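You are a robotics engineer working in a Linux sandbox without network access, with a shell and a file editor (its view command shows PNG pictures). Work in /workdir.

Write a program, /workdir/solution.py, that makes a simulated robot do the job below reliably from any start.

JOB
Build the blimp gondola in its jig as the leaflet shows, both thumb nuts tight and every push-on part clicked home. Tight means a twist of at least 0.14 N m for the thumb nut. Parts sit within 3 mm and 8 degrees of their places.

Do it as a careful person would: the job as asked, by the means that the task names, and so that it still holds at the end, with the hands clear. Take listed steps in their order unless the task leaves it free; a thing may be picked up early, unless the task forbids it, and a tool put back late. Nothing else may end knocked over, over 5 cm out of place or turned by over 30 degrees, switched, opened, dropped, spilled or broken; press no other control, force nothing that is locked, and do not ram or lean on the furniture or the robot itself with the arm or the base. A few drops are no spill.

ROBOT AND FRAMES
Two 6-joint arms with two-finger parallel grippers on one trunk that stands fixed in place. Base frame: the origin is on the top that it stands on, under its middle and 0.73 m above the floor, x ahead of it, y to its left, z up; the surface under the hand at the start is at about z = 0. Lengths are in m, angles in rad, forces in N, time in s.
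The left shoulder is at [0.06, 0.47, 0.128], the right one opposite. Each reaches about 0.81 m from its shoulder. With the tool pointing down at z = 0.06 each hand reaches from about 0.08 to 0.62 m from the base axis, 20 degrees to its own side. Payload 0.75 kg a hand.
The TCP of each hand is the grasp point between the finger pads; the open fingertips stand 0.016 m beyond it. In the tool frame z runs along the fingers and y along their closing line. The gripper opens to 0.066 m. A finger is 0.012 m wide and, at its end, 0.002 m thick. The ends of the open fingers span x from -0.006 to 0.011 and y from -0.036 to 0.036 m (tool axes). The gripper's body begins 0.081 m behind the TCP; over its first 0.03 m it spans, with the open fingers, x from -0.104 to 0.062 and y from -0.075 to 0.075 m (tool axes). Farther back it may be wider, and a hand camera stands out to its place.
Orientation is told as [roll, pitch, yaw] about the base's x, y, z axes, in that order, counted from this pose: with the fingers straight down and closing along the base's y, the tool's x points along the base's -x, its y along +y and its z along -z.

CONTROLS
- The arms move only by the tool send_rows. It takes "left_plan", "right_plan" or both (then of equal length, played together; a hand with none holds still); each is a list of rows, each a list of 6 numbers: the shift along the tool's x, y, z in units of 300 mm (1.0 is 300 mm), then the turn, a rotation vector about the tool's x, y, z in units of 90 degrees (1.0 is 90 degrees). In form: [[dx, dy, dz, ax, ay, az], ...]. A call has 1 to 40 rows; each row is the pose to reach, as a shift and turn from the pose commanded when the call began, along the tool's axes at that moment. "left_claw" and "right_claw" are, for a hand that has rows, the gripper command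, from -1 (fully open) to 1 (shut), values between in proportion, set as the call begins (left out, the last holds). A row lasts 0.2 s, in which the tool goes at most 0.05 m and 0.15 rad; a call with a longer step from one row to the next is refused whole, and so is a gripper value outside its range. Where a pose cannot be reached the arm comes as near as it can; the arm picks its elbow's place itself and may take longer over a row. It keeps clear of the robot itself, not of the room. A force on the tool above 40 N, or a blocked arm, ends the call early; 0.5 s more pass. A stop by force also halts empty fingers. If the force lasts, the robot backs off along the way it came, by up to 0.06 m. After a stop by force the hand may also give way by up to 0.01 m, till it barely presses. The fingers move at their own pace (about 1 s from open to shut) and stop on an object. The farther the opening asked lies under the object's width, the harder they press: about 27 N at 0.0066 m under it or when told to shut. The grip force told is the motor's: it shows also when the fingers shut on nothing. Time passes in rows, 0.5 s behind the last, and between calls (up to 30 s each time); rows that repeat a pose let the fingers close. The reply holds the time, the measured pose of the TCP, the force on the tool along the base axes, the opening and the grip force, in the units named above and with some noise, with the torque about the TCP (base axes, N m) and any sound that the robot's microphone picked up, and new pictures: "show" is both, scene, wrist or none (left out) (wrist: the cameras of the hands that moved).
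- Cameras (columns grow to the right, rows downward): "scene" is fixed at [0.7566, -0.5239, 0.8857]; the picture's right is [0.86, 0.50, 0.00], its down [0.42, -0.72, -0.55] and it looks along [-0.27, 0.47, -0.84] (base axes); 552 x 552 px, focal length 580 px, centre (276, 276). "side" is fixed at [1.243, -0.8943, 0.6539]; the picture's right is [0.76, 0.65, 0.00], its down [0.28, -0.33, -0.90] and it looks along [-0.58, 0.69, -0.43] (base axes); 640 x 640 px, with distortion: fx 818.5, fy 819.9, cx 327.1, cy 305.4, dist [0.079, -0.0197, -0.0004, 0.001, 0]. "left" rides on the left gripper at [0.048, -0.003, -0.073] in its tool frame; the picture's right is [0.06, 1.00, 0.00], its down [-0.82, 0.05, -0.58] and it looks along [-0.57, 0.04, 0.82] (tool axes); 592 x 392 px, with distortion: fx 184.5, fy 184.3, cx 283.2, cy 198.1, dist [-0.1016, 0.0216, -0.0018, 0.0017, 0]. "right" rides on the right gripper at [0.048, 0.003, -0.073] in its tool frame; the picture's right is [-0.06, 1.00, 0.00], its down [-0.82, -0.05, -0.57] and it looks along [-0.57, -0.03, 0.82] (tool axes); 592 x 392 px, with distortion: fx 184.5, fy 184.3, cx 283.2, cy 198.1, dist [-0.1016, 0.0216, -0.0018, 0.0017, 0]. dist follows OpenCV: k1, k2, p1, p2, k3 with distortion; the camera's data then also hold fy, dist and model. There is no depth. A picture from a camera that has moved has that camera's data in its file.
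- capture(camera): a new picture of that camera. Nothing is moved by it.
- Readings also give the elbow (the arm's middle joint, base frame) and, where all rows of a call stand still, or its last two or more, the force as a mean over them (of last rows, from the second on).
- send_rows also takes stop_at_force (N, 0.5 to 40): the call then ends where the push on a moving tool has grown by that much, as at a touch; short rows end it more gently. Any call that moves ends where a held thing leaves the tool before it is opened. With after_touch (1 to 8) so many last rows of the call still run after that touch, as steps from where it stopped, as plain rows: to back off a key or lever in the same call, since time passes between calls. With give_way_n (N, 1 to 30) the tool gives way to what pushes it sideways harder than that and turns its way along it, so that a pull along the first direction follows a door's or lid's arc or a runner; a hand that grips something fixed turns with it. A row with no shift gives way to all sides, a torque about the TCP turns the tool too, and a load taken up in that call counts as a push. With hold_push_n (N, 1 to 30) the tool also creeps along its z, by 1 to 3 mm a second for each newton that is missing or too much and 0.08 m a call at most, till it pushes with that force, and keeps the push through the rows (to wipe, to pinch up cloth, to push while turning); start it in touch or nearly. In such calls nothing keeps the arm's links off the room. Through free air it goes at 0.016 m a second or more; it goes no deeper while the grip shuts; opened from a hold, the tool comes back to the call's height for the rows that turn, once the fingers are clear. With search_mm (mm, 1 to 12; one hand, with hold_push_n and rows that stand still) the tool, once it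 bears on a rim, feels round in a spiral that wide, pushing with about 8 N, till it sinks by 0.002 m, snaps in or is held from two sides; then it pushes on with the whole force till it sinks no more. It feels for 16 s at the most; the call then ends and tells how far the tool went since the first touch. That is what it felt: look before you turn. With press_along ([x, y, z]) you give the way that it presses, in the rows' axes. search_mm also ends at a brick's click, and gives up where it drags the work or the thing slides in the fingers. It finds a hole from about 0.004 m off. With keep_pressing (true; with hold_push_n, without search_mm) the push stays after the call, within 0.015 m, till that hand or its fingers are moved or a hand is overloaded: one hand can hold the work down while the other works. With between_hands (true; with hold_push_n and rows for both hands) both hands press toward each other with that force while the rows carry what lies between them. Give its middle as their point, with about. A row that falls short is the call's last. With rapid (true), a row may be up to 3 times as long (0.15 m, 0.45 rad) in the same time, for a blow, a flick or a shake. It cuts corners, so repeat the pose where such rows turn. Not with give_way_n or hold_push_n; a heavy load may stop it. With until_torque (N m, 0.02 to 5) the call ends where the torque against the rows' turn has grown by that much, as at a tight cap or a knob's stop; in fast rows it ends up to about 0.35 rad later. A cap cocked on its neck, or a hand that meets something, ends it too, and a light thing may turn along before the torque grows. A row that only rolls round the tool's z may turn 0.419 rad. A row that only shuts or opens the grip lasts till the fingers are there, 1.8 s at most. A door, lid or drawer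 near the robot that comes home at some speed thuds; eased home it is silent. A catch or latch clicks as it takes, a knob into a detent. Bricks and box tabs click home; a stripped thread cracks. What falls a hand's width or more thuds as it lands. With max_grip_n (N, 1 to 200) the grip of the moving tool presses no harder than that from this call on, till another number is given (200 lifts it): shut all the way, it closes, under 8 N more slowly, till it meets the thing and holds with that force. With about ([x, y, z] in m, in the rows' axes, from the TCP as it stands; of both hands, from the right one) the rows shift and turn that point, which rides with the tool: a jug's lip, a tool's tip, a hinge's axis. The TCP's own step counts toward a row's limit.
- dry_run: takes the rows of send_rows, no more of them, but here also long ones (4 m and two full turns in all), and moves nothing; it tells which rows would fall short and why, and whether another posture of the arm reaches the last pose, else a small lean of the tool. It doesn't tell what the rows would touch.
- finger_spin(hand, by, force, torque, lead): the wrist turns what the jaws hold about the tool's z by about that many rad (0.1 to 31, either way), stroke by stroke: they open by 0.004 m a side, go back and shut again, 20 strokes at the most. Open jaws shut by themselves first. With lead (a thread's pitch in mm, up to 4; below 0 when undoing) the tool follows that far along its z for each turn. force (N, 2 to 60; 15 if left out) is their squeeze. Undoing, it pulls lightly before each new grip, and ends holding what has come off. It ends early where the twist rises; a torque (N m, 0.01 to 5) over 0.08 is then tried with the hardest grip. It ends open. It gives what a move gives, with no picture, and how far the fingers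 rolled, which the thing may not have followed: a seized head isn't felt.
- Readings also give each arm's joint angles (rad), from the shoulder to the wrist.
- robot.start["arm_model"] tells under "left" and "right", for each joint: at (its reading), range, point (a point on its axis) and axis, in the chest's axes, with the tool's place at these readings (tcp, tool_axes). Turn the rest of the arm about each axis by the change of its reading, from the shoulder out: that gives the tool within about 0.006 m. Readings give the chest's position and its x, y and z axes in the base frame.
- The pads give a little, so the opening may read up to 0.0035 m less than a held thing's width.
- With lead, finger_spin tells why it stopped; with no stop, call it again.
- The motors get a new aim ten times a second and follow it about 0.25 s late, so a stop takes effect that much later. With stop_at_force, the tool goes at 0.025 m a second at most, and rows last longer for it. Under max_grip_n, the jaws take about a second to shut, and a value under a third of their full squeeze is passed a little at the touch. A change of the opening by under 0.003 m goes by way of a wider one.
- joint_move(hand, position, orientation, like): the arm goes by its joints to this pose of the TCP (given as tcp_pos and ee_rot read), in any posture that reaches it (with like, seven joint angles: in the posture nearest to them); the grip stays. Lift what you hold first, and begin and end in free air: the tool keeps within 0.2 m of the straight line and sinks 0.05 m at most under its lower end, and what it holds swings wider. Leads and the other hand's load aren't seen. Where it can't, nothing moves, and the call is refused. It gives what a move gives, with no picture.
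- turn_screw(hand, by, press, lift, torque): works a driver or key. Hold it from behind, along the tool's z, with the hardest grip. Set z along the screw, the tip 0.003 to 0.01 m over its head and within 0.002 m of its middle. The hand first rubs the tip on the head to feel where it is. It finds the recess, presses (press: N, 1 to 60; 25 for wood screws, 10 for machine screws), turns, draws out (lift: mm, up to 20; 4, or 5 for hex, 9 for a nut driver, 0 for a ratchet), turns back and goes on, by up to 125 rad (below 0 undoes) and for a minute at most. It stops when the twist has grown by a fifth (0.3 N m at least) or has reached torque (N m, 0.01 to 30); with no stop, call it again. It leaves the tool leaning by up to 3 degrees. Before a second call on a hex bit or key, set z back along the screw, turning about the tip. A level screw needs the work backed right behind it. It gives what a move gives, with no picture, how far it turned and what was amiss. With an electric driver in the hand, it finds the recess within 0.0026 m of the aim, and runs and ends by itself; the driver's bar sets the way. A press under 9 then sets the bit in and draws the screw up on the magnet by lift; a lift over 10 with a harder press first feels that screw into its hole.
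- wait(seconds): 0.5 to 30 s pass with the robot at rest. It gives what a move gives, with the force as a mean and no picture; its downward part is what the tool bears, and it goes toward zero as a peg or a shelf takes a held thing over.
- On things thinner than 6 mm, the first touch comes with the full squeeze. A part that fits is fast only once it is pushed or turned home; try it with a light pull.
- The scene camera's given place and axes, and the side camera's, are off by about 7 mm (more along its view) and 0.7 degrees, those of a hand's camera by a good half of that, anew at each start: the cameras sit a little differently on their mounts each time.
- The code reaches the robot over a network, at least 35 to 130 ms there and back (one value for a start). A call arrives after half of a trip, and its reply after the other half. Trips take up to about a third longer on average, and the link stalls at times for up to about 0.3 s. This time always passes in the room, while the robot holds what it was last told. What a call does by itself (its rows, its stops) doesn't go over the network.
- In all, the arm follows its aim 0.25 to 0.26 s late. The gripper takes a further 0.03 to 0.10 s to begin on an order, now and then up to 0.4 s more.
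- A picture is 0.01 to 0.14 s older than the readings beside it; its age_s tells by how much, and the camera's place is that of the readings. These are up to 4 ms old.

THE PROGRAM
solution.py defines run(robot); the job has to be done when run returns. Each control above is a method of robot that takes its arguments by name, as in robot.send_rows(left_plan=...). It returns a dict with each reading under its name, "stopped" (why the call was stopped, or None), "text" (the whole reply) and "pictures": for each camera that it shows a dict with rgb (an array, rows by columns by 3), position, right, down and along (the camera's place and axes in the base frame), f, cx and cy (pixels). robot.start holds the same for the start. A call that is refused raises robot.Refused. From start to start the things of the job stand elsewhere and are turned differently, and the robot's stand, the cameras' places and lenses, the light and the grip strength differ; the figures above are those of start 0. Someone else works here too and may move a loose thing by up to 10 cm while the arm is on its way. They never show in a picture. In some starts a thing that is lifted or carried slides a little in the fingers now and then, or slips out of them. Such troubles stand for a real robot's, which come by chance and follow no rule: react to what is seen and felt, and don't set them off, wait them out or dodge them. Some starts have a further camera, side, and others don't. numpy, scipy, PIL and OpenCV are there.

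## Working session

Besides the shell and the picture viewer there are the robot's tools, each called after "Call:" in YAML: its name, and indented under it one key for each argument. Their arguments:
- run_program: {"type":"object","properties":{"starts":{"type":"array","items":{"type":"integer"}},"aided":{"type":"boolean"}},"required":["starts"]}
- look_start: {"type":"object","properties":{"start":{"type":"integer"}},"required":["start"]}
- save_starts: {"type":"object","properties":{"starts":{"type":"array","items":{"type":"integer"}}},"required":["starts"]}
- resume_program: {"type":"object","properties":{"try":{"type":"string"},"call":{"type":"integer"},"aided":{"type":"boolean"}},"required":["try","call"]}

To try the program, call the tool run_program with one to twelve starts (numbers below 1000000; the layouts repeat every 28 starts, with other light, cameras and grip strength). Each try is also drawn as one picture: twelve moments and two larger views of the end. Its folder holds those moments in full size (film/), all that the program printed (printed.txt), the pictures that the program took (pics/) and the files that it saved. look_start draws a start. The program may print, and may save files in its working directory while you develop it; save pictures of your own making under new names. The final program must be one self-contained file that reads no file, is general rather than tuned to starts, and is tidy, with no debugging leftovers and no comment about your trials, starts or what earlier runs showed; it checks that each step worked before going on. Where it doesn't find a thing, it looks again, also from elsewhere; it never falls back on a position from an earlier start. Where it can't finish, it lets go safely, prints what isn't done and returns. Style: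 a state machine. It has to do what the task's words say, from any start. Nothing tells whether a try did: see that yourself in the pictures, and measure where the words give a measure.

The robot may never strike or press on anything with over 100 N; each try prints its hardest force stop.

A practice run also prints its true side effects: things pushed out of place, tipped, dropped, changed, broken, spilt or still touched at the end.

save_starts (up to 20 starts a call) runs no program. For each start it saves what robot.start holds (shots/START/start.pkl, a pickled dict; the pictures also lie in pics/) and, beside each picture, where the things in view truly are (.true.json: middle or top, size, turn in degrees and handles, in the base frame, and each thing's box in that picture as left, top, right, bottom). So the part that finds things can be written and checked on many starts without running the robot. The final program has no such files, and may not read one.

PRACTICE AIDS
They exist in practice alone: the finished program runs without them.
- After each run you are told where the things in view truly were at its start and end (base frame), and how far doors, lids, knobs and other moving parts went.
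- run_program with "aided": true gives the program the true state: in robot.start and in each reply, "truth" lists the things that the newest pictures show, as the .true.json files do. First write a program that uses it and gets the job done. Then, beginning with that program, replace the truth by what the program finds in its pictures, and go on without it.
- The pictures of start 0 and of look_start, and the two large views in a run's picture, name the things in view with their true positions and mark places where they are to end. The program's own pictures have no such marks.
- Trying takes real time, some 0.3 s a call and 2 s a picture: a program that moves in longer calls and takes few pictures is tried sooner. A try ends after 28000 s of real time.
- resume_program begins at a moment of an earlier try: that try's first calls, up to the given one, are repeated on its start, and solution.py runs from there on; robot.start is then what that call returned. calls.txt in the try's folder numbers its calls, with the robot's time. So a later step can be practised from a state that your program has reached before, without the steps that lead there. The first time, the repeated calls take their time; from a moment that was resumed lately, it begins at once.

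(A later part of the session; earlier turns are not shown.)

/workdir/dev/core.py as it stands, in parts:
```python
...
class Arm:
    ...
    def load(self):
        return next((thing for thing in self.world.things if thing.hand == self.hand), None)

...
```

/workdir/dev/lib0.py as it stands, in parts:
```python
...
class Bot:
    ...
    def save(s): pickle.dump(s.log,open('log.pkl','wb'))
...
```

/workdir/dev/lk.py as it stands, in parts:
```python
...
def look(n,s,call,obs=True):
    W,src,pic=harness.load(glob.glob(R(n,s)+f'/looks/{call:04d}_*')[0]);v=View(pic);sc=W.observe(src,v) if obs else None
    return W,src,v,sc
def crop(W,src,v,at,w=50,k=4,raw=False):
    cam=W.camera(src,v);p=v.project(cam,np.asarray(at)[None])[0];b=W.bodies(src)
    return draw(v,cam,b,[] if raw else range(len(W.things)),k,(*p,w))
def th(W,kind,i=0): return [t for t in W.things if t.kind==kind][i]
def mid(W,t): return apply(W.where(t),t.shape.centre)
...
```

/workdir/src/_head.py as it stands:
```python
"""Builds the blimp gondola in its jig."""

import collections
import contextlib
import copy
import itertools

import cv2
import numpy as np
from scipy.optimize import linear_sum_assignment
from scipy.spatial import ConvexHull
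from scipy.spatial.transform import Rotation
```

```bash
cd /workdir/src; cat k_stock.py; sed -n 1,230p m_job.py
```

```text
Shot = collections.namedtuple("Shot", "source picture reading")
GRID_CELL = 0.004
LOOKALIKES = ("spacer", "black propeller")


def sights(world, shots):
    """For each shot the world at that time, the view, and the camera's pose as it is known now."""
    for shot in shots:
        earlier, view = world.at(shot.reading), View(shot.picture)
        yield earlier, shot.source, view, earlier.camera(shot.source, view)


def ratings(world, shots, things):
    """How well each of these things fits the pictures that show it best; None where none shows it."""
    votes = [[] for _ in things]
    for earlier, source, view, camera in sights(world, shots):
        known = grown(covered(view, camera, earlier.bodies(source)), 1)
        for thing, tally in zip(things, votes):
            middle = apply(thing.pose, thing.shape.centre)
            scale = view.focal[0] / np.linalg.norm(middle - camera[:3, 3])
            if scale > 380 and view.inside(view.project(camera, middle), 8):
                body, others = (thing.shape, thing.pose), in_line(camera, thing.shape, thing.pose, earlier.bodies(source, thing))
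                edges = Edges(view, camera, [body] + others, [0], spacing=3)
                rows = np.flatnonzero(edges.clear)
                if len(rows) >= 8:
                    shifts = np.array(list(itertools.product((-1, 0, 1), repeat=2)))[:, None]
                    outline = agreement(view, edges, edges.pixels[rows] + shifts, 0.6, rows).mean(1).max()
                    score = (outline + colour_fit(view, camera, body, others)) / 2 - 0.6 * crowding(view, camera, body, known)
                    tally.append((len(rows), score))
    best = [np.array(sorted(tally, reverse=True)[:4]) for tally in votes]
    return [np.average(tally[:, 1], weights=tally[:, 0]) if len(tally) else None for tally in best]


def missing(world, kit):
    return list((collections.Counter(kit) - collections.Counter(thing.kind for thing in world.things)).elements())


def assign(world, kit, offers, scores, least):
    """Gives each missing kind one of the places offered, so that all together fit best."""
    kinds, places = missing(world, kit), []
    table = np.zeros((len(kinds), len(offers)))
    chosen = {}
    for offer, score in sorted(zip(offers, scores), key=lambda pair: -(pair[1] or 0)):
        spot = offer.pose[:2, 3]
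        if (score or 0) > least and all(thing.shape.gap((inverse(thing.pose) @ offer.pose)[:3, 3]) > 0.003 for thing in world.things):
            near = [k for k, place in enumerate(places) if np.linalg.norm(place - spot) < 0.018]
            places += [] if near else [spot]
            column = near[0] if near else len(places) - 1
            for row in np.flatnonzero([kind == offer.kind for kind in kinds]):
                table[row, column] = table[row, column] or score
                chosen.setdefault((row, column), offer)
    for cell in zip(*linear_sum_assignment(table ** 2, maximize=True)):
        if cell in chosen:
            thing = chosen[cell]
            world.put(thing, thing.pose, flat_doubt(0.002, 0.05 * (period(thing.kind) > 0)))


def take_stock(world, shots, kit, suspects=(), least=0.3):
    """Looks in the pictures for what is missing from the kit, and for better places for doubtful things."""
    doubtful = [thing for thing, rating in zip(suspects, ratings(world, shots, suspects))
                if (rating or 0) < 0.62 or thing.kind in LOOKALIKES]
    for thing in doubtful:
        world.forget(thing)
    for large in (True, False):
        kinds = [kind for kind in missing(world, kit) if (SHAPES[kind].radius > 0.04) == large]
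        offers = [thing for thing in doubtful if thing.kind in kinds]
        for earlier, source, view, camera in sights(world, shots if kinds else ()):
            bodies = earlier.bodies(source)
            known = grown(covered(view, camera, bodies), 1)
            for kind in sorted(set(kinds)):
                for guess in candidates(view, camera, kind, known, kinds.count(kind) + 2):
                    if sum(np.linalg.norm(offer.pose[:2, 3] - guess[:2, 3]) < 0.012 for offer in offers if offer.kind == kind) < 4:
                        score, pose = match(view, camera, kind, guess, bodies, known)
                        offers += [Thing(kind, pose)] if score > 0.35 else []
        if offers:
            assign(world, kit, offers, ratings(world, shots, offers), least)


def chart(world, shots):
    """Maps of the mat, and of the likely height of whatever else takes up the table."""
    bare = blocked = False
    for earlier, source, view, camera in sights(world, shots):
        places, pixels, seen = on_grid(view, camera, 0.0, GRID_CELL)
        hidden = sample(grown(covered(view, camera, earlier.bodies(source)), 3), pixels) > 0
        other = sample(foreign(off_mat(view, camera)), pixels)
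        bare, blocked = bare | (seen & ~hidden & (other < 0.3)), blocked | (seen & ~hidden & (other > 0.6))
    for thing in world.things:
        bare |= thing.shape.gap(apply(inverse(thing.pose), places)) < 0.01
    bare |= (cv2.morphologyEx(np.uint8(bare), cv2.MORPH_CLOSE, np.ones((7, 7))) > 0) & ~blocked
    clutter = cv2.morphologyEx(np.uint8(blocked & ~bare), cv2.MORPH_OPEN, np.ones((3, 3)))
    heights = np.minimum(cv2.distanceTransform(clutter, cv2.DIST_L2, 3) * 3 * GRID_CELL, 0.06) / MM
    x, y = (places[0, 0, :2] - MAP_ORIGIN) / MM
    return [cv2.warpAffine(grid, np.array([[GRID_CELL / MM, 0, x], [0, GRID_CELL / MM, y]]), MAP_SIZE[::-1]).astype(kind)
            for grid, kind in ((np.uint8(bare), bool), (heights, np.int16))]
LOOKOUTS = [(0.44, 0.22, 0.18, -0.9, 0.0), (0.50, 0.16, 0.14, -0.1, 0.3), (0.44, 0.12, 0.15, -1.7, 0.0),
            (0.38, 0.34, 0.15, -1.3, -0.25), (0.36, 0.40, 0.16, 0.0, -0.15), (0.54, 0.38, 0.14, 0.6, 0.15)]

# A part's place on its base and the depth to which it goes in or on, in mm.
Step = collections.namedtuple("Step", "name kind base place depth finish")
STEPS = [
    Step("hull", "hull", "jig", (0, 0, 8), 10, "lay"),
    Step("battery", "battery", "hull", (-24, 0, 20), 10, "lay"),
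    Step("port slug", "slug", "hull", (66, 13, 16), 14, "lay"),
    Step("starboard slug", "slug", "hull", (66, -13, 16), 14, "lay"),
    Step("rear spacer", "spacer", "hull", (-66, 0, 30), 27, "lay"),
    Step("front spacer", "spacer", "hull", (18, 0, 30), 27, "lay"),
    Step("boom", "boom", "hull", (40, 0, 22), 8, "push"),
    Step("board", "board", "hull", (-24, 0, 46), 11, "lay"),
    Step("rear nut", "nut", "hull", (-66, 0, 48), 9, "screw"),
    Step("front nut", "nut", "hull", (18, 0, 48), 9, "screw"),
    Step("fin", "fin", "hull", (-99.4, 0, 24), 12, "push"),
    Step("camera", "camera", "hull", (94, 0, 18), 8, "push"),
    Step("gyro", "gyro", "board", (-14, 0, 2), 8, "push"),
    Step("radio", "radio", "board", (14, 0, 2), 8, "push"),
    Step("green pod", "green pod", "boom", (0, -100, 12), 10, "push"),
    Step("red pod", "red pod", "boom", (0, 100, 12), 10, "push"),
    Step("starboard duct", "duct", "green pod", (0, 0, 14), 17, "lay"),
    Step("port duct", "duct", "red pod", (0, 0, 14), 17, "lay"),
    Step("black propeller", "black propeller", "green pod", (0, 0, 31.5), 9.5, "push"),
    Step("orange propeller", "orange propeller", "red pod", (0, 0, 31.5), 9.5, "push"),
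]
# The pushes in N before and after feeling for the hole once more.
PUSHES = {"lay": ([8], [8]), "push": ([7, 11, 15], [15, 19, 23, 27])}
ASIDES = np.array([(0, 0), (0, 0), (0.8, 0), (-0.4, 0.7), (-0.4, -0.7)])
TIGHT, NEAR_SEAT = 0.14, 0.002
MOST_SETBACKS = 10
IN_HAND = np.diag([0.012, 0.025, 0.012, 0.001, 0.0003, 0.001]) ** 2
SLID = np.diag([0.02, 0.08, 0.02, 0.003, 0.0003, 0.003]) ** 2
IN_JIG = np.diag([0.001, 0.001, 0.005, 0.0005, 0.0005, 0.0001]) ** 2
JOGGED = np.diag([0.02, 0.02, 0.015, 0.002, 0.002, 0.002]) ** 2


class Job:
    """The state machine: each state is a method that returns the next one."""

    def __init__(self, robot):
        self.robot, self.world = robot, World(robot.start)
        self.arms = {hand: Arm(robot, self.world, hand) for hand in HANDS}
        self.mat, self.clutter = np.zeros(MAP_SIZE, bool), np.zeros(MAP_SIZE, np.int16)
        self.steps, self.fitted, self.accessible, self.shunned, self.clues = list(STEPS), {}, set(), [], []
        self.thing = self.move = self.arm = None
        self.attempts = self.setbacks = 0

    # What is known of the table

    def kit(self):
        parted = any(thing.kind == "stand" for thing in self.world.things)
        return ["jig"] + [step.kind for step in STEPS if step.kind != "fin"] + (["stand", "fin"] if parted else ["fin in stand"])

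    def loose(self, kind):
        return [thing for thing in self.world.things if thing.kind == kind and thing not in self.fitted.values()]

    def gondola(self):
        return [thing for name, thing in self.fitted.items() if name != "jig"]

    def goal(self, index=0):
        """The place of the part for one of the steps ahead."""
        places = {name: thing.pose for name, thing in self.fitted.items()}
        for step in self.steps[:index + 1]:
            places[step.name] = places[step.base] @ frame(None, np.array(step.place) * MM)
        return places[self.steps[index].name]

    def space(self, without=None, ahead=0):
        """The table without one thing, as it will be so many steps ahead."""
        used_up = {step.kind for step in self.steps[:ahead]} - {step.kind for step in self.steps[ahead:]}
        gone = [without] + [thing for kind in used_up for thing in self.loose(kind)]
        bodies = [(thing.shape, thing.pose) for thing in self.world.things if thing.hand is None and thing not in gone]
        bodies += [(SHAPES[step.kind], self.goal(index)) for index, step in enumerate(self.steps[:ahead])]
        return Space(bodies, self.world.leaflet, self.clutter, max([0] + [self.world.where(thing)[1, 3] for thing in self.world.things]))

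    def register(self):
        """Books newly found things."""
        for thing in list(self.world.things):
            if thing.kind == "fin in stand":
                thing.kind, thing.shape = "stand", SHAPES["stand"]
                self.world.put_on(Thing("fin"), raised(thing.pose, 0.018), flat_doubt(0.001, 0.02), thing)
            if thing.kind == "jig":
                self.fitted["jig"] = thing

    def look(self, reply):
        """Takes in the working hand's picture and tells how well it shows the part."""
        thing, hand = self.thing, self.arm.hand
        astray = flat_doubt(0.004, 0.15 * (period(thing.kind) > 0)) + JOGGED * (thing.pose[2, 3] > 0.004)
        suspects = [([thing], SLID if thing.hand else astray), (self.gondola(), JOGGED)]
        return fit_of([thing], self.world.observe(hand, View(reply["pictures"][hand]), suspects)).score

    def shoot(self, space, hand, joints):
        """Takes a picture with a hand's camera from these joint angles."""
        self.take_turn(hand)
        reply = self.arm.travel(space, joints, FULL_OPENING, show="wrist")
        self.world.observe(hand, View(reply["pictures"][hand]))
        return Shot(hand, reply["pictures"][hand], reply)

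    def shoot_scene(self):
        self.take_turn(None)
        return Shot("scene", self.robot.capture(camera="scene")["pictures"]["scene"], self.world.reading)

    def feel_free(self):
        """After a touch, the part may sit otherwise in the fingers and the gondola otherwise in the jig."""
        self.world.loosen([self.thing], IN_HAND)
        self.world.loosen(self.gondola(), IN_JIG)

    def take_turn(self, hand):
        """Parks every arm but this one."""
        for arm in self.arms.values():
            if arm.hand != hand and np.abs(arm.joints() - PARKED).max() > 0.1:
                self.arm = arm
                arm.travel(self.space(), PARKED)
        self.arm = self.arms.get(hand, self.arm)

    def target(self):
        """Where the held part is to go, turned as the plan has it."""
        if not self.move.final:
            return self.move.target
        goal, spacing = self.goal(), period(self.thing.kind)
        yaw = yaw_of(inverse(goal) @ self.move.target)
        return goal @ flat(0, 0, np.round(yaw / spacing) * spacing if spacing else yaw)

    def over_target(self, height, aside=(0, 0)):
        """The tool's pose when the part is so many mm above and beside its target."""
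        return shifted(self.target(), np.r_[aside, height] * MM) @ inverse(self.thing.pose)

    def offset(self):
        """How far the part is from its target, in mm along the base axes."""
        return (self.world.where(self.thing) - self.target())[:3, 3] / MM

    # The states

    def survey(self):
        """Looks the whole table over, which also shows the errors of arms and cameras."""
        world, view = self.world, View(self.robot.start["pictures"]["scene"])
        world.leaflet = find_leaflet(view, view.told)[1]
        shots = [self.shoot_scene()]
        view = View(shots[0].picture)
        for _, kind, pose in discover(view, view.told, missing(world, self.kit()), world.bodies("scene")):
            world.spot(Thing(kind), pose, "scene", view)
        world.observe("scene", view)
        space = self.space()
        for (hand, side), (x, y, z, heading, lean) in itertools.product(zip(HANDS, (1, -1)), LOOKOUTS):
            goal = solve(hand, aimed((x, side * y, z), side * heading, lean))
            if space.room_for(world.link_balls(hand, goal[None]), forward(hand, goal)[None], *hand_points(FULL_OPENING))[0] == ROOMY:
                shots.append(self.shoot(space, hand, goal))
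        world.leaflet = find_leaflet(view, world.camera("scene", view))[1]
        take_stock(world, shots, self.kit(), list(world.things))
        self.mat, self.clutter = chart(world, shots)
        self.register()
        trace("missing", missing(world, self.kit()))
        return self.search if missing(world, self.kit()) else self.choose

    def search(self):
        """Looks for what is missing: where it was last, where something lies unexplained, then anywhere."""
        world, space = self.world, self.space()
        unexplained = RANDOM.permutation(np.argwhere(self.clutter[110:1230, 220:760]))[:2, ::-1] * MM + MAP_ORIGIN + [0.22, 0.11]
        anywhere = RANDOM.permutation(list(itertools.product((0.36, 0.62), (-0.32, -0.05, 0.2, 0.45)))) + RANDOM.normal(0, 0.02, (8, 2))
        for count, spot in enumerate([*self.clues, *unexplained, *anywhere]):
            lookouts = [plan_lookout(world, space, spot, turn) for turn in RANDOM.normal([-0.8, 0, 0.8], 0.15)]
            shots = [self.shoot(space, hand, joints) for hand, joints in lookouts if joints is not None]
            known = len(world.things)
            take_stock(world, shots + ([self.shoot_scene()] if count == 1 else []), self.kit(), least=0.5)
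            for thing in world.things[known:]:
                cv2.circle(self.clutter, map_cells(thing.pose[:3, 3]).tolist(), round(thing.shape.radius / MM) + 15, 0, -1)
            self.register()
            trace("searched", spot, len(shots), missing(world, self.kit()))
            if not missing(world, self.kit()):
                break
        else:
            self.setbacks += 3
        self.clues = []
        return self.choose

    def choose(self):
        """Plans the next move: the part for the next step, unless another must first be got out of the way."""
        if not self.steps or self.setbacks > MOST_SETBACKS:
            return self.finish
        step = self.steps[0]
        if "jig" not in self.fitted:
            raise Setback("the jig wasn't found")
        if step.name in self.fitted:
            return self.screw
        plans, parts = self.plans_to_make_way(), self.loose(step.kind)
        started = [thing for thing in parts if np.linalg.norm((thing.pose - self.goal())[:3, 3]) < 0.02]
        for thing in [] if plans else started or parts:
            space = self.space(thing)
            plans.append((*plan_move(self.world, space, space, thing, self.goal(), self.mat, self.shunned), thing))
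        cost, move, thing = min(plans, key=lambda plan: plan[0], default=(np.inf, None, None))
        if np.isinf(cost):
            self.clutter //= 2
            raise Setback(f"no {step.kind} was found within reach")
        trace("=== plan", step.name, thing.kind, round(cost, 1), move.hand, move.grasp.hold[:4], round(np.degrees(move.grasp.lean)), move.source[:2, 3] * 1e3, move.target[:2, 3] * 1e3, move.final)
        self.thing, self.move, self.attempts, thing.pose = thing, move, 0, move.source
        return self.approach

    def plans_to_make_way(self):
        """Plans that move a part from where the growing gondola would cut it off from its place."""
        plans = []
        for kind, index in {step.kind: index for index, step in enumerate(self.steps)}.items():
            for thing in self.loose(kind) if index and kind != "fin" else ():
                if thing not in self.accessible:
                    task, later = (thing, self.goal(index), self.mat, self.shunned), self.space(thing, index)
                    waiting = plan_move(self.world, later, later, *task)[0]
                    cost, move = plan_move(self.world, self.space(thing), later, *task) if waiting > 7 else (np.inf, None)
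                    if cost + 2.4 < waiting:
                        plans.append((cost, move, thing))
                    elif np.isfinite(waiting):
                        self.accessible.add(thing)
        return plans

    def approach(self):
        """Brings the open hand over the part and makes sure that it is there."""
        thing, grasp = self.thing, self.move.grasp
        self.take_turn(self.move.hand)
        self.world.loosen([thing], flat_doubt(0.001, 0.02 * (period(thing.kind) > 0)))
        hover = self.world.joints_for(self.arm.hand, raised(thing.pose @ grasp.tool, HOVER))
        seen = self.look(self.arm.travel(self.space(), hover, grasp.opening, show="wrist"))
        if seen > 0.1:
            close = np.clip(thing.shape.high[2] - grasp.hold.z * MM + 0.003, 0.008, 0.025)
            seen = self.look(self.arm.glide(raised(thing.pose @ grasp.tool, close), show="wrist"))
        if seen <= 0.1:
            raise Setback(f"the {thing.kind} isn't where it was")
        return self.grip

    def grip(self):
        """Takes hold of the part and lifts it."""
        arm, thing, grasp = self.arm, self.thing, self.move.grasp
```

```bash
cd /workdir/src; sed -n 231,470p m_job.py; cat ../dev/tail.py ../dev/mk.py ../dev/build.py ../dev/harness.py
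```

```text
        tool = thing.pose @ grasp.tool
        arm.glide(raised(tool, 0.003))
        for _ in range(3):
            if arm.miss(tool)[1] > 0.008:
                raise Setback(f"the fingers didn't come down beside the {thing.kind}")
            arm.glide(tool)
            trace("grip miss", np.array(arm.miss(tool)) * 1e3)
            if max(arm.miss(tool)) < 0.0013:
                break
        slip = twist_between(np.eye(4), inverse(tool) @ arm.tool()) * [0, 1, 0, 1, 0, 1]
        arm.set_fingers(0.0)
        if not arm.holds(grasp.width):
            raise Setback(f"the fingers closed to {arm.width():.4f} m on the {thing.kind}")
        self.world.put(thing, inverse(grasp.tool @ nudged(np.eye(4), slip)), IN_HAND, arm.hand)
        before = thing.pose  # dev
        self.look(arm.glide(raised(arm.tool(), HOVER), show="wrist"))
        trace("in hand change", twist_between(before, thing.pose) * [57, 57, 57, 1e3, 1e3, 1e3])
        return self.carry

    def carry(self):
        """Brings the part over its target."""
        depth = self.steps[0].depth if self.move.final else 0
        hover = self.world.joints_for(self.arm.hand, self.over_target(depth + 22))
        reply = self.arm.travel(self.space(), hover, show="wrist")
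        if not self.arm.holds(self.move.grasp.width):
            raise Setback(f"the {self.thing.kind} has left the fingers")
        self.world.loosen([self.thing], IN_HAND / 4)
        self.look(reply)
        trace("hover", self.offset())
        return self.insert if self.move.final else self.set_down

    def set_down(self):
        """Puts the part down for a new grasp."""
        arm, thing = self.arm, self.thing
        arm.glide(self.over_target(4))
        arm.glide(self.over_target(-2), free=False)
        arm.relax()
        trace("on mat", self.offset())
        pose = self.world.where(thing)
        arm.open_from(self.move.grasp.width, self.move.grasp.opening)
        self.world.put(thing, flat(*pose[:2, 3], yaw_of(pose), self.target()[2, 3]), flat_doubt(0.002, 0.03 * (period(thing.kind) > 0)))
        self.look(arm.glide(raised(arm.tool(), HOVER + 0.005), show="wrist"))
        return self.choose

    def insert(self):
        """Lines the part up over its place and gets it started there."""
        arm, step = self.arm, self.steps[0]
        if self.attempts == len(ASIDES):
            raise Setback(f"the {step.name} didn't go in")
        aside, self.attempts, arm.heard = ASIDES[self.attempts], self.attempts + 1, ""
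        self.look(arm.glide(self.over_target(step.depth + 6), show="wrist"))
        trace("near", self.offset())
        for _ in range(3):
            arm.glide(self.over_target(step.depth + 2.5, aside))
            trace("nearer", self.offset())
            if np.linalg.norm(self.offset()[:2] - aside) < 0.8:
                break
        arm.glide(self.over_target(step.depth - 4.5, aside), step=0.003, free=False)
        trace("entering", self.offset())
        for coax in (arm.press, arm.search):
            if self.offset()[2] > step.depth - 2.5:
                coax(6)
                trace(coax.__name__, self.offset())
                if not arm.anchored:
                    self.feel_free()
                    self.look(arm.relax(show="wrist"))
                    trace("seen", self.offset())
        if self.offset()[2] > step.depth - 2.5:
            return self.insert
        return self.release if step.finish == "screw" else self.seat

    def seat(self):
        """Pushes the part home, and no harder than it takes."""
        arm, step = self.arm, self.steps[0]

        def home():
            return "snap" in arm.heard if step.finish == "push" else self.offset()[2] < 1.5

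        def push(forces):
            for force in forces:
                if not home() and self.offset()[2] > -3 and np.hypot(*self.offset()[:2]) < 4:
                    arm.press(force)
                    trace("pressed", force, self.offset())

        arm.glide(self.over_target(-1), step=0.004, free=False)
        trace("down", self.offset())
        if step.finish == "lay":
            arm.press(5)
        push(PUSHES[step.finish][0])
        on_rim = not home() and self.offset()[2] > max(2.5, step.depth - 7) and not arm.search(6)
        trace("on rim", on_rim, self.offset())
        push(() if on_rim else PUSHES[step.finish][1])
        self.feel_free()
        self.look(arm.relax(show="wrist"))
        trace("seen", self.offset())
        return self.release if home() or step.finish == "lay" and self.offset()[2] < 2.5 else self.insert

    def release(self):
        """Lets go of the part in the gondola and makes sure that it stays there."""
        arm, step, thing, grasp = self.arm, self.steps[0], self.thing, self.move.grasp
        height = self.offset()[2] * (step.finish == "screw")
        arm.relax()
        arm.open_from(grasp.width, grasp.release)
        doubt = np.diag([0.004, 0.004, 0.01 * (period(thing.kind) > 0), 0.0005, 0.0005, 0.0007]) ** 2
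        pose = self.target() if period(thing.kind) else self.goal()
        self.world.put_on(thing, raised(pose, height * MM), doubt, self.fitted[step.base])
        seen = self.look(arm.glide(raised(arm.tool(), HOVER + 0.005), show="wrist"))
        trace("released", self.offset(), seen)
        if step.finish != "push" and np.linalg.norm(self.offset() - height * UP) > 2.8:
            raise Setback(f"the {step.name} didn't stay in its place")
        self.fitted[step.name] = thing
        return self.screw if step.finish == "screw" else self.next_step

    def screw(self):
        """Runs the nut down stroke by stroke, turning the hand about the stud, till several grips have felt it tight."""
        nut = self.thing
        cost, hand, grasp, yaws = plan_strokes(self.world, self.space(nut), self.goal())
        trace("=== strokes", round(cost, 1), hand, grasp.hold.z, round(np.degrees(grasp.lean)), np.degrees(yaws[[0, -1]]))
        if np.isinf(cost):
            raise Setback("no hand can turn the nut")
        self.take_turn(hand)
        arm, twists, turns, heights, tight = self.arm, collections.defaultdict(list), [0.0], [], 0

        def height():
            return (nut.pose - self.goal())[2, 3]

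        def stroke(lower=0.0):
            return [raised(self.goal(), height() - lower) @ flat(0, 0, yaw) @ grasp.tool for yaw in yaws]

        def turn_to(end):
            """One piece of a stroke: the twist beyond the arm's own friction, and how far the hand was dragged aside."""
            before = arm.tool() - stroke()[end - 2]
            reply = arm.sweep(stroke(0.001)[end - 1:end + 1])
            lever = (arm.tool() - self.goal())[:3, 3]
            twists[end].append((reply[hand + "_torque"] + np.cross(lever, reply[hand + "_wrist_force"]))[2])
            self.truth = [(t["yaw"], t["centre"][2]) for t in reply.get("truth", []) if "nut" in t["name"]]  # dev
            return twists[end][-1] - np.median(twists[end][:5]), np.linalg.norm((arm.tool() - stroke()[end] - before)[:2, 3])

        arm.travel(self.space(), self.world.joints_for(hand, raised(stroke()[0], 0.025)), grasp.opening)
        while tight < 3:
            if turns[-1] > 12:
                raise Setback("the nut doesn't get tight")
            self.world.loosen([nut], np.diag([0, 0, 0, 0, 0, 0.0007]) ** 2)
            if len(turns) % 2:
                self.world.loosen(self.gondola(), IN_JIG)
                self.look(arm.glide(stroke()[0], show="wrist"))
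            heights.append(height())
            if height() < NEAR_SEAT and np.interp(turns[-1] - 2, turns, heights, left=1.0) - height() < 0.0005:
                trace("nut has stopped sinking")
                break
            arm.set_fingers(0.0)
            if not arm.holds(grasp.width):
                raise Setback(f"the fingers closed to {arm.width():.4f} m on the nut")
            felt = []  # dev
            for end in range(2, len(yaws), 2):
                twist, dragged = turn_to(end)
                felt.append(f"{twist:.2f}/{dragged * 1e3:.1f}")  # dev
                if height() < NEAR_SEAT and (twist >= TIGHT or dragged > 0.0025):
                    tight += twist >= TIGHT
                    break
            turns.append(turns[-1] + (yaws[0] - yaws[end]) / (2 * np.pi))
            trace("stroke", len(heights), "height", round(height() * 1e3, 2), "turns", round(turns[-1], 2), *felt, "tight", tight, self.truth)
            arm.set_fingers(grasp.opening)
            arm.sweep(stroke()[end::-1], rapid=True)
        self.look(arm.glide(raised(arm.tool(), HOVER), show="wrist"))
        trace("screwed", height() * 1e3)
        return self.next_step

    def next_step(self):
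        self.steps.pop(0)
        self.shunned, self.setbacks, self.thing, self.move = [], 0, None, None
        return self.choose

    def recover(self):
        """Gets the hand clear. A part that it still holds goes back to where it lay; one that has gone is looked for."""
        arm, thing, move, world = self.arm, self.thing, self.move, self.world
        if thing is not None and thing.hand and arm.holds(move.grasp.width):
            arm.glide(raised(arm.tool(), 0.03))
            self.shunned.append(move)
            self.move = move._replace(target=move.source, final=False)
            return self.carry
        lost = thing is not None and thing.hand is not None
        if lost:
            self.clues = [arm.tool()[:2, 3], move.source[:2, 3]]
            world.forget(thing)
        if arm.tool()[2, 3] < 0.14:
            arm.set_fingers(move.grasp.opening if move else FULL_OPENING)
            reply = arm.glide(raised(arm.tool(), 0.03), show="wrist")
            if thing in world.things and self.look(reply) < 0.2:
                self.clues = [thing.pose[:2, 3]] * 2
                for gone in [thing] + self.loose("stand") * (thing.kind == "fin"):
                    world.forget(gone)
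            elif thing in world.things:
                self.shunned.append(move)
        if thing not in world.things:
            self.fitted = {name: other for name, other in self.fitted.items() if other is not thing}
            self.thing = self.move = None
        if not self.mat.any():
            return self.survey
        return self.search if missing(world, self.kit()) else self.choose

    def let_go(self):
        """Opens the hand as low as it gets, when nothing else has helped."""
        with contextlib.suppress(Setback):
            if self.arm.load():
                self.arm.glide(raised(self.arm.tool(), -self.world.where(self.thing)[2, 3]), free=False, stop_at_force=12)
        self.arm.set_fingers(FULL_OPENING)
        self.arm.glide(raised(self.arm.tool(), HOVER))
        return self.finish

    def finish(self):
        self.take_turn(None)

    def advance(self, state):
        """Runs one state and returns the next."""
        try:
            return state()
        except (Setback, self.robot.Refused) as setback:
            print(f"Setback: {setback}.")
            trace("SETBACK", setback)
            self.setbacks += 1
            if state in (self.let_go, self.finish):
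                return None
            return self.recover if self.setbacks <= MOST_SETBACKS + 2 else self.let_go


def run(robot):
    job = Job(robot)
    state = job.survey
    while state is not None:
        state = job.advance(state)
    print("Not done: " + ", ".join(step.name for step in job.steps) if job.steps else "The gondola is built.")
import os,re
trace=note
START=int(re.search(r'start(\d+)',os.getcwd()).group(1))
def main(robot):
    until=UNTIL
    if robot.start['time_s']>0:
        n,call,until=RESUME[START]
        job,name=harness.load('/workdir/runs/%03d_start%d/ck/%04d.pkl'%(n,START,call),robot);harness.N[0]=call
        import pickle;robot.start={**robot.start,'pictures':pickle.load(open('/workdir/shots/0/start.pkl','rb'))['pictures']};fresh=Job(robot)
        for k,v in vars(fresh).items(): vars(job).setdefault(k,v)
        for h in HANDS:
            for k,v in vars(fresh.arms[h]).items(): vars(job.arms[h]).setdefault(k,v)
        state=getattr(job,name);job.world.note(robot.start)
        job.steps=STEPS[len(STEPS)-len(job.steps):]
    else: job=Job(robot);state=job.survey
    if 'SETUP' in globals(): state=SETUP(job) or state
    while state is not None:
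        harness.dump((job,state.__name__),'ck/%04d.pkl'%harness.N[0]) if not os.path.exists('ck/%04d.pkl'%harness.N[0]) else None
        if state.__name__=='choose' and job.steps and (job.steps[0].name==until or job.world.reading['time_s']>2600): break
        note('>',state.__name__);state=job.advance(state) if hasattr(job,'advance') else state()
# mk.py [start:try:call[:until]]... [until=NAME] [extra.py]
import sys,build
build.make();a=sys.argv[1:]
ex=open(a.pop()).read() if a and a[-1].endswith('.py') else ''
until=next((x[6:] for x in a if x.startswith('until=')),None)
res={int(p[0]):(int(p[1]),int(p[2]),p[3] if len(p)>3 else until) for p in (x.split(':') for x in a if ':' in x)}
open('/workdir/solution.py','w').write(build.text()+"\n\nimport sys;sys.path.insert(0,'/workdir/dev')\nimport harness\nfrom harness import note\n"+f"UNTIL={until!r};RESUME={res!r}\n"+open('/workdir/dev/tail.py').read()+ex+"\nrun=harness.wrap(globals(),main)\n")
import glob,sys
HEAD=open('/workdir/src/_head.py').read()
def raw(): return HEAD+''.join('\n\n'+open(f).read() for f in sorted(glob.glob('/workdir/src/[a-z]_*.py')))
def text(): return raw()+'\n\ndef trace(*words): pass\n'
def final(): return ''.join(l for l in raw().splitlines(True) if not l.strip().startswith('trace(') and not l.rstrip().endswith('# dev'))
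def make(): open('/workdir/dev/core.py','w').write(text())
if __name__=='__main__':
    make()
    if sys.argv[1:]==['final']: open('/workdir/solution.py','w').write(final())
"""dev only: logs calls and looks"""
import pickle,time,copyreg,sys,os,io,resource,traceback,numpy as np,cv2
np.set_printoptions(precision=2,suppress=True,linewidth=200)
G={};N=[0];T=[0.]
def note(*a):
    with open('log.txt','a') as f: print(f'[{N[0]} {T[0]:.0f}s]',*a,file=f)
class P(pickle.Pickler):
    def persistent_id(s,o):
        if type(o).__name__=='Shape': return ('shape',next(k for k,v in G['SHAPES'].items() if v is o))
        if type(o).__name__=='Rob': return ('robot',)
        if isinstance(o,type) and G.get(o.__name__) is o and o.__name__!='Rotation': return ('cls',o.__name__)
        if isinstance(o,np.ndarray) and o.ndim==3 and o.dtype==np.uint8 and o.shape[2]==3: return ('png',cv2.imencode('.png',o)[1].tobytes())
        if isinstance(o,np.ndarray) and o.size>5e5:
            import zlib;return ('z',zlib.compress(o.tobytes(),1),str(o.dtype),o.shape)
class U(pickle.Unpickler):
    robot=None
    def persistent_load(s,p):
        if p[0]=='shape': return G['SHAPES'][p[1]]
        if p[0]=='robot': return s.robot
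        if p[0]=='cls': return G[p[1]]
        if p[0]=='z':
            import zlib;return np.frombuffer(zlib.decompress(p[1]),p[2]).reshape(p[3]).copy()
        return cv2.imdecode(np.frombuffer(p[1],np.uint8),1)
def dump(o,fn):
    os.makedirs(os.path.dirname(fn) or '.',exist_ok=True)
    with open(fn,'wb') as f: P(f).dump(o)
def load(fn,robot=None):
    u=U(open(fn,'rb'));u.robot=robot;return u.load()
STD=('time_s','chest','left_','right_','left j','right j')
class Rob:
    def __init__(s,r): s.r=r;s.start=r.start;s.Refused=r.Refused
    def __getattr__(s,k):
        f=getattr(s.r,k)
        def g(**a):
            r=f(**a);N[0]+=1;T[0]=r.get('time_s',T[0])
            h=a.get('hand') or ('left' if 'left_plan' in a else 'right' if 'right_plan' in a else None)
            ex=[l for l in r['text'].split('\n') if l.strip() and not l.startswith(STD) and 'picture' not in l[:30]]
            o={x:(len(v) if x.endswith('plan') else round(v,3) if isinstance(v,float) else v) for x,v in a.items() if x not in('position','orientation','like','press_along','hand')}
            note('   ',k,' '.join(f'{x}={v}' for x,v in o.items()),*([np.array(r[h+'_tcp_pos'])*1e3,'F',r.get(h+'_mean force',r[h+'_wrist_force']),'w',round(r[h+'_grip_width']*1e3,1),r[h+'_grasp_force']] if h else []),*(['STOP',r['stopped']] if r.get('stopped') else []),*ex)
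            return r
        return g
def wrap(g,main=None):
    G.update(g);W=g['World'];ob=W.observe
    def observe(s,source,view,suspects=()):
        rd=s.reading;s.reading={k:v for k,v in rd.items() if k!='pictures'}
        pic=dict(rgb=view.rgb.astype(np.uint8),f=view.focal[0],fy=view.focal[1],cx=view.middle[0]+.5,cy=view.middle[1]+.5,dist=view.dist,right=view.told[:3,0],down=view.told[:3,1],along=view.told[:3,2],position=view.told[:3,3])
        dump((s,source,pic),f'looks/{N[0]:04d}_{source}.pkl');s.reading=rd
        c0=s.camera(source,view);sc=ob(s,source,view,suspects);c=s.camera(source,view);j=g['twist_between'](c0,c)
        near=sorted(sc,key=lambda t:np.linalg.norm(s.where(t)[:3,3]-c[:3,3]))
        note('  look',source,'jump %.2fdeg %.1fmm'%(np.degrees(np.linalg.norm(j[:3])),np.linalg.norm(j[3:])*1e3),' '.join(f'{t.kind[:7]}:{sc[t].score:.2f}' for t in near[:9]))
        return sc
    W.observe=observe;run=main or g['run']
    def wrapped(robot):
        try: run(Rob(robot))
        except Exception: note(traceback.format_exc());print(traceback.format_exc()[-1500:])
        print('calls',N[0],'t',T[0],'cpu',round(time.process_time()),'MB',round(resource.getrusage(0).ru_maxrss/1e3))
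    return wrapped
```

```bash
cd /workdir/dev; cat gl.py lk.py sv.py lg.sh; python3 - <<'E'
import pickle,numpy as np
for f in ('v/gl61.pkl','v/gl38.pkl'):
    d=pickle.load(open(f,'rb'));print(f,len(d))
    low=[r for r in d if r[4]<0.2 and r[7]>25]
    print(len(low))
    for r in sorted(low,key=lambda r:-r[5])[:40]: print(r[0],r[1],r[2],r[3],*['%.2f'%x for x in r[4:7]],r[7],'%.3f'%r[8])
    hi=np.array([r[4:7] for r in d if r[4]>=0.3 and r[7]>25]);print('good',np.percentile(hi,[5,25,50,75,95],axis=0))
E
```

```text
from lk import *
out=[]
for s in map(int,sys.argv[1:]):
    for f in sorted(glob.glob(R(34,s)+'/looks/*')):
        W,src,pic=harness.load(f);v=View(pic)
        if src=='scene': continue
        fits=W.correct(src,v);e,_,_=W.edges(src,v)
        if not len(e): continue
        cl=e.clear.copy();e.clear[:]=False;off,q=find_edges(v,e,e.pixels,2.);w=q/(1+(off/.6)**2)**2
        for i,t in enumerate(W.things):
            r=e.body==i
            if t in fits and r.sum()>30: out.append((s,int(f.split('/')[-1][:4]),t.kind,t.hand,fits[t].score,2*w[r].mean(),2*w[r&cl].mean() if (r&cl).any() else 0,r.sum(),np.linalg.norm(W.where(t)[:3,3]-W.camera(src,v)[:3,3])))
pickle.dump(out,open(f'v/gl{sys.argv[1]}.pkl','wb'))
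from sv import *
import core,harness,glob,sys,json
harness.G.update(vars(core))
def looks(run): return sorted(glob.glob(glob.glob(f'/workdir/runs/{run}*')[0]+'/looks/*.pkl')) if not run[-1].isdigit() or True else None
def R(n,s): return f'/workdir/runs/{n:03d}_start{s}'
def look(n,s,call,obs=True):
    W,src,pic=harness.load(glob.glob(R(n,s)+f'/looks/{call:04d}_*')[0]);v=View(pic);sc=W.observe(src,v) if obs else None
    return W,src,v,sc
def crop(W,src,v,at,w=50,k=4,raw=False):
    cam=W.camera(src,v);p=v.project(cam,np.asarray(at)[None])[0];b=W.bodies(src)
    return draw(v,cam,b,[] if raw else range(len(W.things)),k,(*p,w))
def th(W,kind,i=0): return [t for t in W.things if t.kind==kind][i]
def mid(W,t): return apply(W.where(t),t.shape.centre)
def ck(n,s,call=None):
    fs=sorted(glob.glob(R(n,s)+'/ck/*.pkl'));return harness.load(fs[-1] if call is None else R(n,s)+f'/ck/{call:04d}.pkl')[0]
def why(W,space,kind,pose,spacing,top=6):
    out=[]
    for h in HANDS:
        for g in grasps_of(kind):
            for e in equivalents(spacing):
                T=pose@e@g.tool;q=W.joints_for(h,T);q2=W.joints_for(h,raised(T,HOVER))
                if within_limits(q) and within_limits(q2):
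                    P,G=hand_points(g.opening);X=apply(T,P);c=np.clip(map_cells(X),0,np.array(MAP_SIZE[::-1])-1)
                    m=(X[:,2]-HEADROOM[G])/MM-space.layers[G+1,c[:,1],c[:,0]];i=m.argmin()
                    out.append((m[i],h,g.hold[:4],round(np.degrees(g.lean)),round(np.degrees(yaw_of(e))),P[i]*1e3 if i<len(P) else 'arm',X[i]*1e3,q))
    print(len(out),'reachable',sum(o[0]>0 for o in out),'free')
    for o in sorted(out,key=lambda o:-o[0])[:top]: print(round(o[0],1),*o[1:])
from core import *
import pickle
np.set_printoptions(precision=2,suppress=True,linewidth=200)
def draw(view,cam,bodies,wanted=None,k=2,box=None,spacing=3):
    e=Edges(view,cam,bodies,range(len(bodies)) if wanted is None else wanted,spacing)
    im=view.rgb.astype(np.uint8);o=np.zeros(2)
    if box is not None:
        x,y,w=[int(v) for v in box];im=cv2.copyMakeBorder(im,400,400,400,400,0)[y-w+400:y+w+400,x-w+400:x+w+400];o=np.array([x-w,y-w])
    im=cv2.resize(im,None,fx=k,fy=k,interpolation=cv2.INTER_CUBIC)
    for p,c in zip(e.pixels,e.clear):
        cv2.circle(im,tuple(int(v) for v in np.round(((p-o+.5)*k-.5)*8)),8,(255,0,255) if c else (0,255,255),-1,cv2.LINE_AA,3)
    return im
def save(fn,T,cols):
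    T=list(T)
    while len(T)%cols: T.append(T[0]*0)
    cv2.imwrite(fn,np.vstack([np.hstack(T[i:i+cols]) for i in range(0,len(T),cols)])[...,::-1])
def rows6(view,cam,X,across,pivot):
    px,sl=view.slopes(cam,X);a=np.einsum('nij,nj->ni',sl,across);return px,np.c_[np.cross(X-pivot,a),a]
rng=np.random.default_rng(0)
def coarse(view,cam,bodies,wanted,sig):
    sig=np.array(sig,float);piv=cam[:3,3]+cam[:3,2]*0.085
    for blur,n in((4,1500),(2.5,500),(1.5,300)):
        e=Edges(view,cam,bodies,wanted,5,1.5);r=np.flatnonzero(e.clear)
        if len(r)<10: return cam
        X=e.places([b[1] for b in bodies])[r];px,sl=view.slopes(cam,X);piv=cam[:3,3]+cam[:3,2]*0.085
        J=np.concatenate([np.cross((X-piv)[:,:,None],sl,axis=1),sl],1)
        m=np.zeros(6);C=np.diag(sig**2)
        for it in range(3):
            x=rng.multivariate_normal(m,C,n//(1+it));x[0]=m
            s=agreement(view,e,px-np.einsum('kj,nji->kni',x,J),blur,r).mean(1)
            el=x[np.argsort(-s)[:15]];m=el[:6].mean(0);C=np.cov(el.T)*1.2+np.diag((sig*.1)**2)
        cam=frame(None,piv+m[3:])@frame(turn(m[:3]))@frame(None,-piv)@cam;sig=sig*.4
    return cam
def fine(view,cam,bodies,wanted,reaches=(4,2.5,2)):
    for reach in reaches:
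        e=Edges(view,cam,bodies,wanted);X=e.places([b[1] for b in bodies])
        px,G=rows6(view,cam,X,e.across,cam[:3,3]);off,q=find_edges(view,e,px,reach);x=np.zeros(6);G=-G
        for sc in(reach/2,reach/3,.6,.5):
            r=off-G@x;w=q/(1+(r/sc)**2)**2
            H=(G.T*w)@G+np.diag([1/.05**2]*3+[1/.005**2]*3);x=np.linalg.solve(H,(G.T*w)@off)
        cam=nudged(cam,x)
    return cam,w.sum()/len(w),len(w),np.sqrt(np.diag(np.linalg.inv(H)))
def survey():
    L=pickle.load(open('/workdir/runs/006_start2/log.pkl','rb'))
    return [dict(i=i,tag=tag,h=list(r['pictures'])[0],pic=list(r['pictures'].values())[0],r={k:v for k,v in r.items() if k!='pictures'}) for i,(tag,cmd,r) in enumerate(L) if r['pictures']]
def findobj(views,shape,pose,others,sig=(.008,.008,3.),spin=True):
    """grid search of one upright object in several calibrated views"""
    best=[]
    for yaw in (yaw_of(pose)+np.arange(0,2*np.pi,np.pi/18) if spin else [yaw_of(pose)]):
        P=flat(*pose[:2,3],yaw,pose[2,3]);g=np.arange(-sig[0],sig[0]+1e-4,.0012);D=np.array([(a,b,0) for a in g for b in g]);s=0
        for v,cam in views:
            e=Edges(v,cam,[(shape,P)]+others,[0]);r=np.flatnonzero(e.clear)
            if len(r)<5: continue
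            px,sl=v.slopes(cam,e.places([P])[r]);s=s+agreement(v,e,px+np.einsum('kj,nji->kni',D,sl),1.2,r).mean(1)
        best.append((s.max()/len(views),shifted(P,D[s.argmax()])))
    return max(best,key=lambda t:t[0])
def toolpose(r,h): return frame(Rotation.from_euler('xyz',r[h+'_ee_rot']).as_matrix()@TOOL_DOWN,r[h+'_tcp_pos'])
def fingers(d,cam,v,off=(0,0,0)):
    h=d['h']
    if h=='scene': return []
    T=cam@inverse(v.told)@toolpose(d['r'],h);w=d['r'][h+'_grip_width']/2
    return [(F,T@frame(None,np.array([0,s*w,0])+off)) for F,s in zip(FINGERS,SIDES)]
#!/bin/bash
# lg.sh run  : terse log
awk '!/send_rows|look |joint_move|capture/ || /heard|STOP|leant|search/' /workdir/runs/$1*/log.txt | grep -v "] > " | sed 's/; the commanded pose is now the measured one//g' | cut -c1-${2:-170}
v/gl61.pkl 1916
95
43 158 slug None 0.20 0.50 0.29 34 0.108
61 186 board None 0.09 0.42 0.37 382 0.155
61 240 board None 0.09 0.42 0.38 437 0.132
61 254 board None 0.08 0.42 0.38 422 0.134
43 222 board None 0.20 0.41 0.38 444 0.109
43 761 red pod None 0.19 0.40 0.49 40 0.139
43 195 board None 0.12 0.39 0.40 62 0.480
43 656 board None 0.19 0.38 0.42 114 0.356
61 256 board None 0.09 0.38 0.34 408 0.154
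61 184 board None 0.07 0.38 0.33 426 0.133
61 205 board None 0.07 0.38 0.35 438 0.133
43 657 board None 0.20 0.38 0.39 95 0.353
61 212 board None 0.08 0.37 0.36 435 0.135
61 219 board None 0.08 0.37 0.37 421 0.134
43 150 hull None 0.17 0.36 0.37 57 0.259
61 198 board None 0.08 0.36 0.36 425 0.134
43 6 board None 0.16 0.36 0.38 85 0.623
61 33 battery None 0.17 0.35 0.34 50 0.285
43 661 jig None 0.15 0.34 0.37 78 0.376
61 161 hull None 0.05 0.34 0.34 44 0.158
61 214 board None 0.11 0.34 0.35 381 0.156
43 8 board None 0.16 0.34 0.36 109 0.527
43 797 orange propeller left 0.20 0.34 0.34 39 0.103
61 6 board None 0.14 0.33 0.33 78 0.603
43 41 board None 0.14 0.33 0.32 103 0.343
61 191 board None 0.07 0.33 0.32 424 0.134
43 200 board None 0.08 0.33 0.33 73 0.475
43 168 board None 0.09 0.33 0.33 81 0.617
43 194 board None 0.09 0.32 0.32 63 0.482
43 750 green pod None 0.20 0.32 0.41 59 0.111
61 160 hull None 0.11 0.32 0.31 74 0.171
61 242 board None 0.09 0.32 0.31 406 0.153
61 122 board None 0.19 0.31 0.33 119 0.430
61 193 board None 0.11 0.31 0.32 391 0.157
61 200 board None 0.11 0.31 0.32 379 0.155
61 51 jig None 0.19 0.30 0.25 167 0.155
61 235 board None 0.10 0.30 0.30 415 0.153
43 114 hull None 0.19 0.29 0.32 105 0.558
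61 231 jig None 0.13 0.29 0.44 75 0.416
43 150 duct None 0.18 0.29 0.29 32 0.592
good [[0.3211758  0.23797186 0.24853982]
 [0.39659031 0.35223433 0.40075581]
 [0.48192307 0.43239583 0.49066705]
 [0.58048168 0.51600676 0.59327902]
 [0.70969296 0.62149803 0.70603958]]
v/gl38.pkl 3662
241
38 82 board None 0.15 0.51 0.49 151 0.286
38 554 boom None 0.17 0.51 0.51 149 0.301
38 141 boom None 0.19 0.51 0.52 139 0.321
38 401 boom None 0.18 0.49 0.48 143 0.313
39 668 board None 0.17 0.48 0.42 302 0.163
39 226 board None 0.19 0.47 0.39 465 0.129
39 656 board None 0.18 0.47 0.45 171 0.153
38 81 board None 0.16 0.44 0.40 137 0.298
38 298 board None 0.17 0.44 0.45 109 0.424
38 46 duct None 0.20 0.44 0.44 34 0.452
38 262 board None 0.19 0.44 0.39 206 0.406
38 202 board None 0.19 0.44 0.42 132 0.404
38 271 board None 0.19 0.44 0.40 175 0.408
38 90 board None 0.19 0.43 0.43 93 0.403
38 129 board None 0.17 0.43 0.44 106 0.423
39 231 board right 0.20 0.42 0.32 329 0.104
38 346 board None 0.16 0.42 0.42 107 0.424
38 378 board None 0.20 0.41 0.39 120 0.386
39 655 board None 0.12 0.41 0.32 287 0.157
38 263 board None 0.18 0.40 0.40 219 0.400
38 324 board None 0.20 0.40 0.41 106 0.525
39 227 board None 0.11 0.40 0.31 433 0.109
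38 474 board None 0.19 0.40 0.40 190 0.468
38 567 board None 0.19 0.40 0.42 77 0.746
38 9 board None 0.20 0.40 0.40 112 0.603
38 132 board None 0.19 0.40 0.36 100 0.383
38 295 board None 0.19 0.39 0.39 61 0.302
38 456 board None 0.19 0.39 0.41 66 0.432
38 301 board None 0.18 0.39 0.41 99 0.419
39 665 board None 0.09 0.39 0.49 67 0.150
38 99 board None 0.16 0.39 0.39 68 0.679
38 168 board None 0.19 0.39 0.33 103 0.387
38 444 hull None 0.20 0.39 0.28 60 0.387
38 389 board None 0.20 0.38 0.40 98 0.570
39 6 board None 0.16 0.38 0.39 87 0.718
38 504 board None 0.17 0.38 0.36 100 0.405
38 500 board None 0.19 0.38 0.34 194 0.342
38 476 board None 0.18 0.37 0.38 102 0.516
38 343 board None 0.13 0.37 0.38 108 0.423
39 423 camera None 0.17 0.37 0.37 41 0.643
good [[0.3378565  0.24616218 0.28795645]
 [0.41886693 0.35476629 0.41494329]
 [0.51283234 0.43745066 0.50987379]
 [0.60523095 0.53784545 0.60232613]
 [0.70243439 0.63746356 0.71247711]]
```

```bash
cd /workdir/dev; export OMP_NUM_THREADS=1 OPENBLAS_NUM_THREADS=1; python3 build.py; python3 - <<'E'
from lk import *
T=[]
for s,c,k in ((61,184,'board'),(61,186,'board'),(61,205,'board'),(39,227,'board'),(39,655,'board'),(38,554,'boom'),(43,222,'board'),(43,158,'slug')):
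    W,src,v,sc=look(34,s,c,False);t=th(W,k)
    T.append(crop(W,src,v,mid(W,t),w=90,k=2,raw=True))
save('v/a.png',T,4)
E
```

```text
(no output)
```

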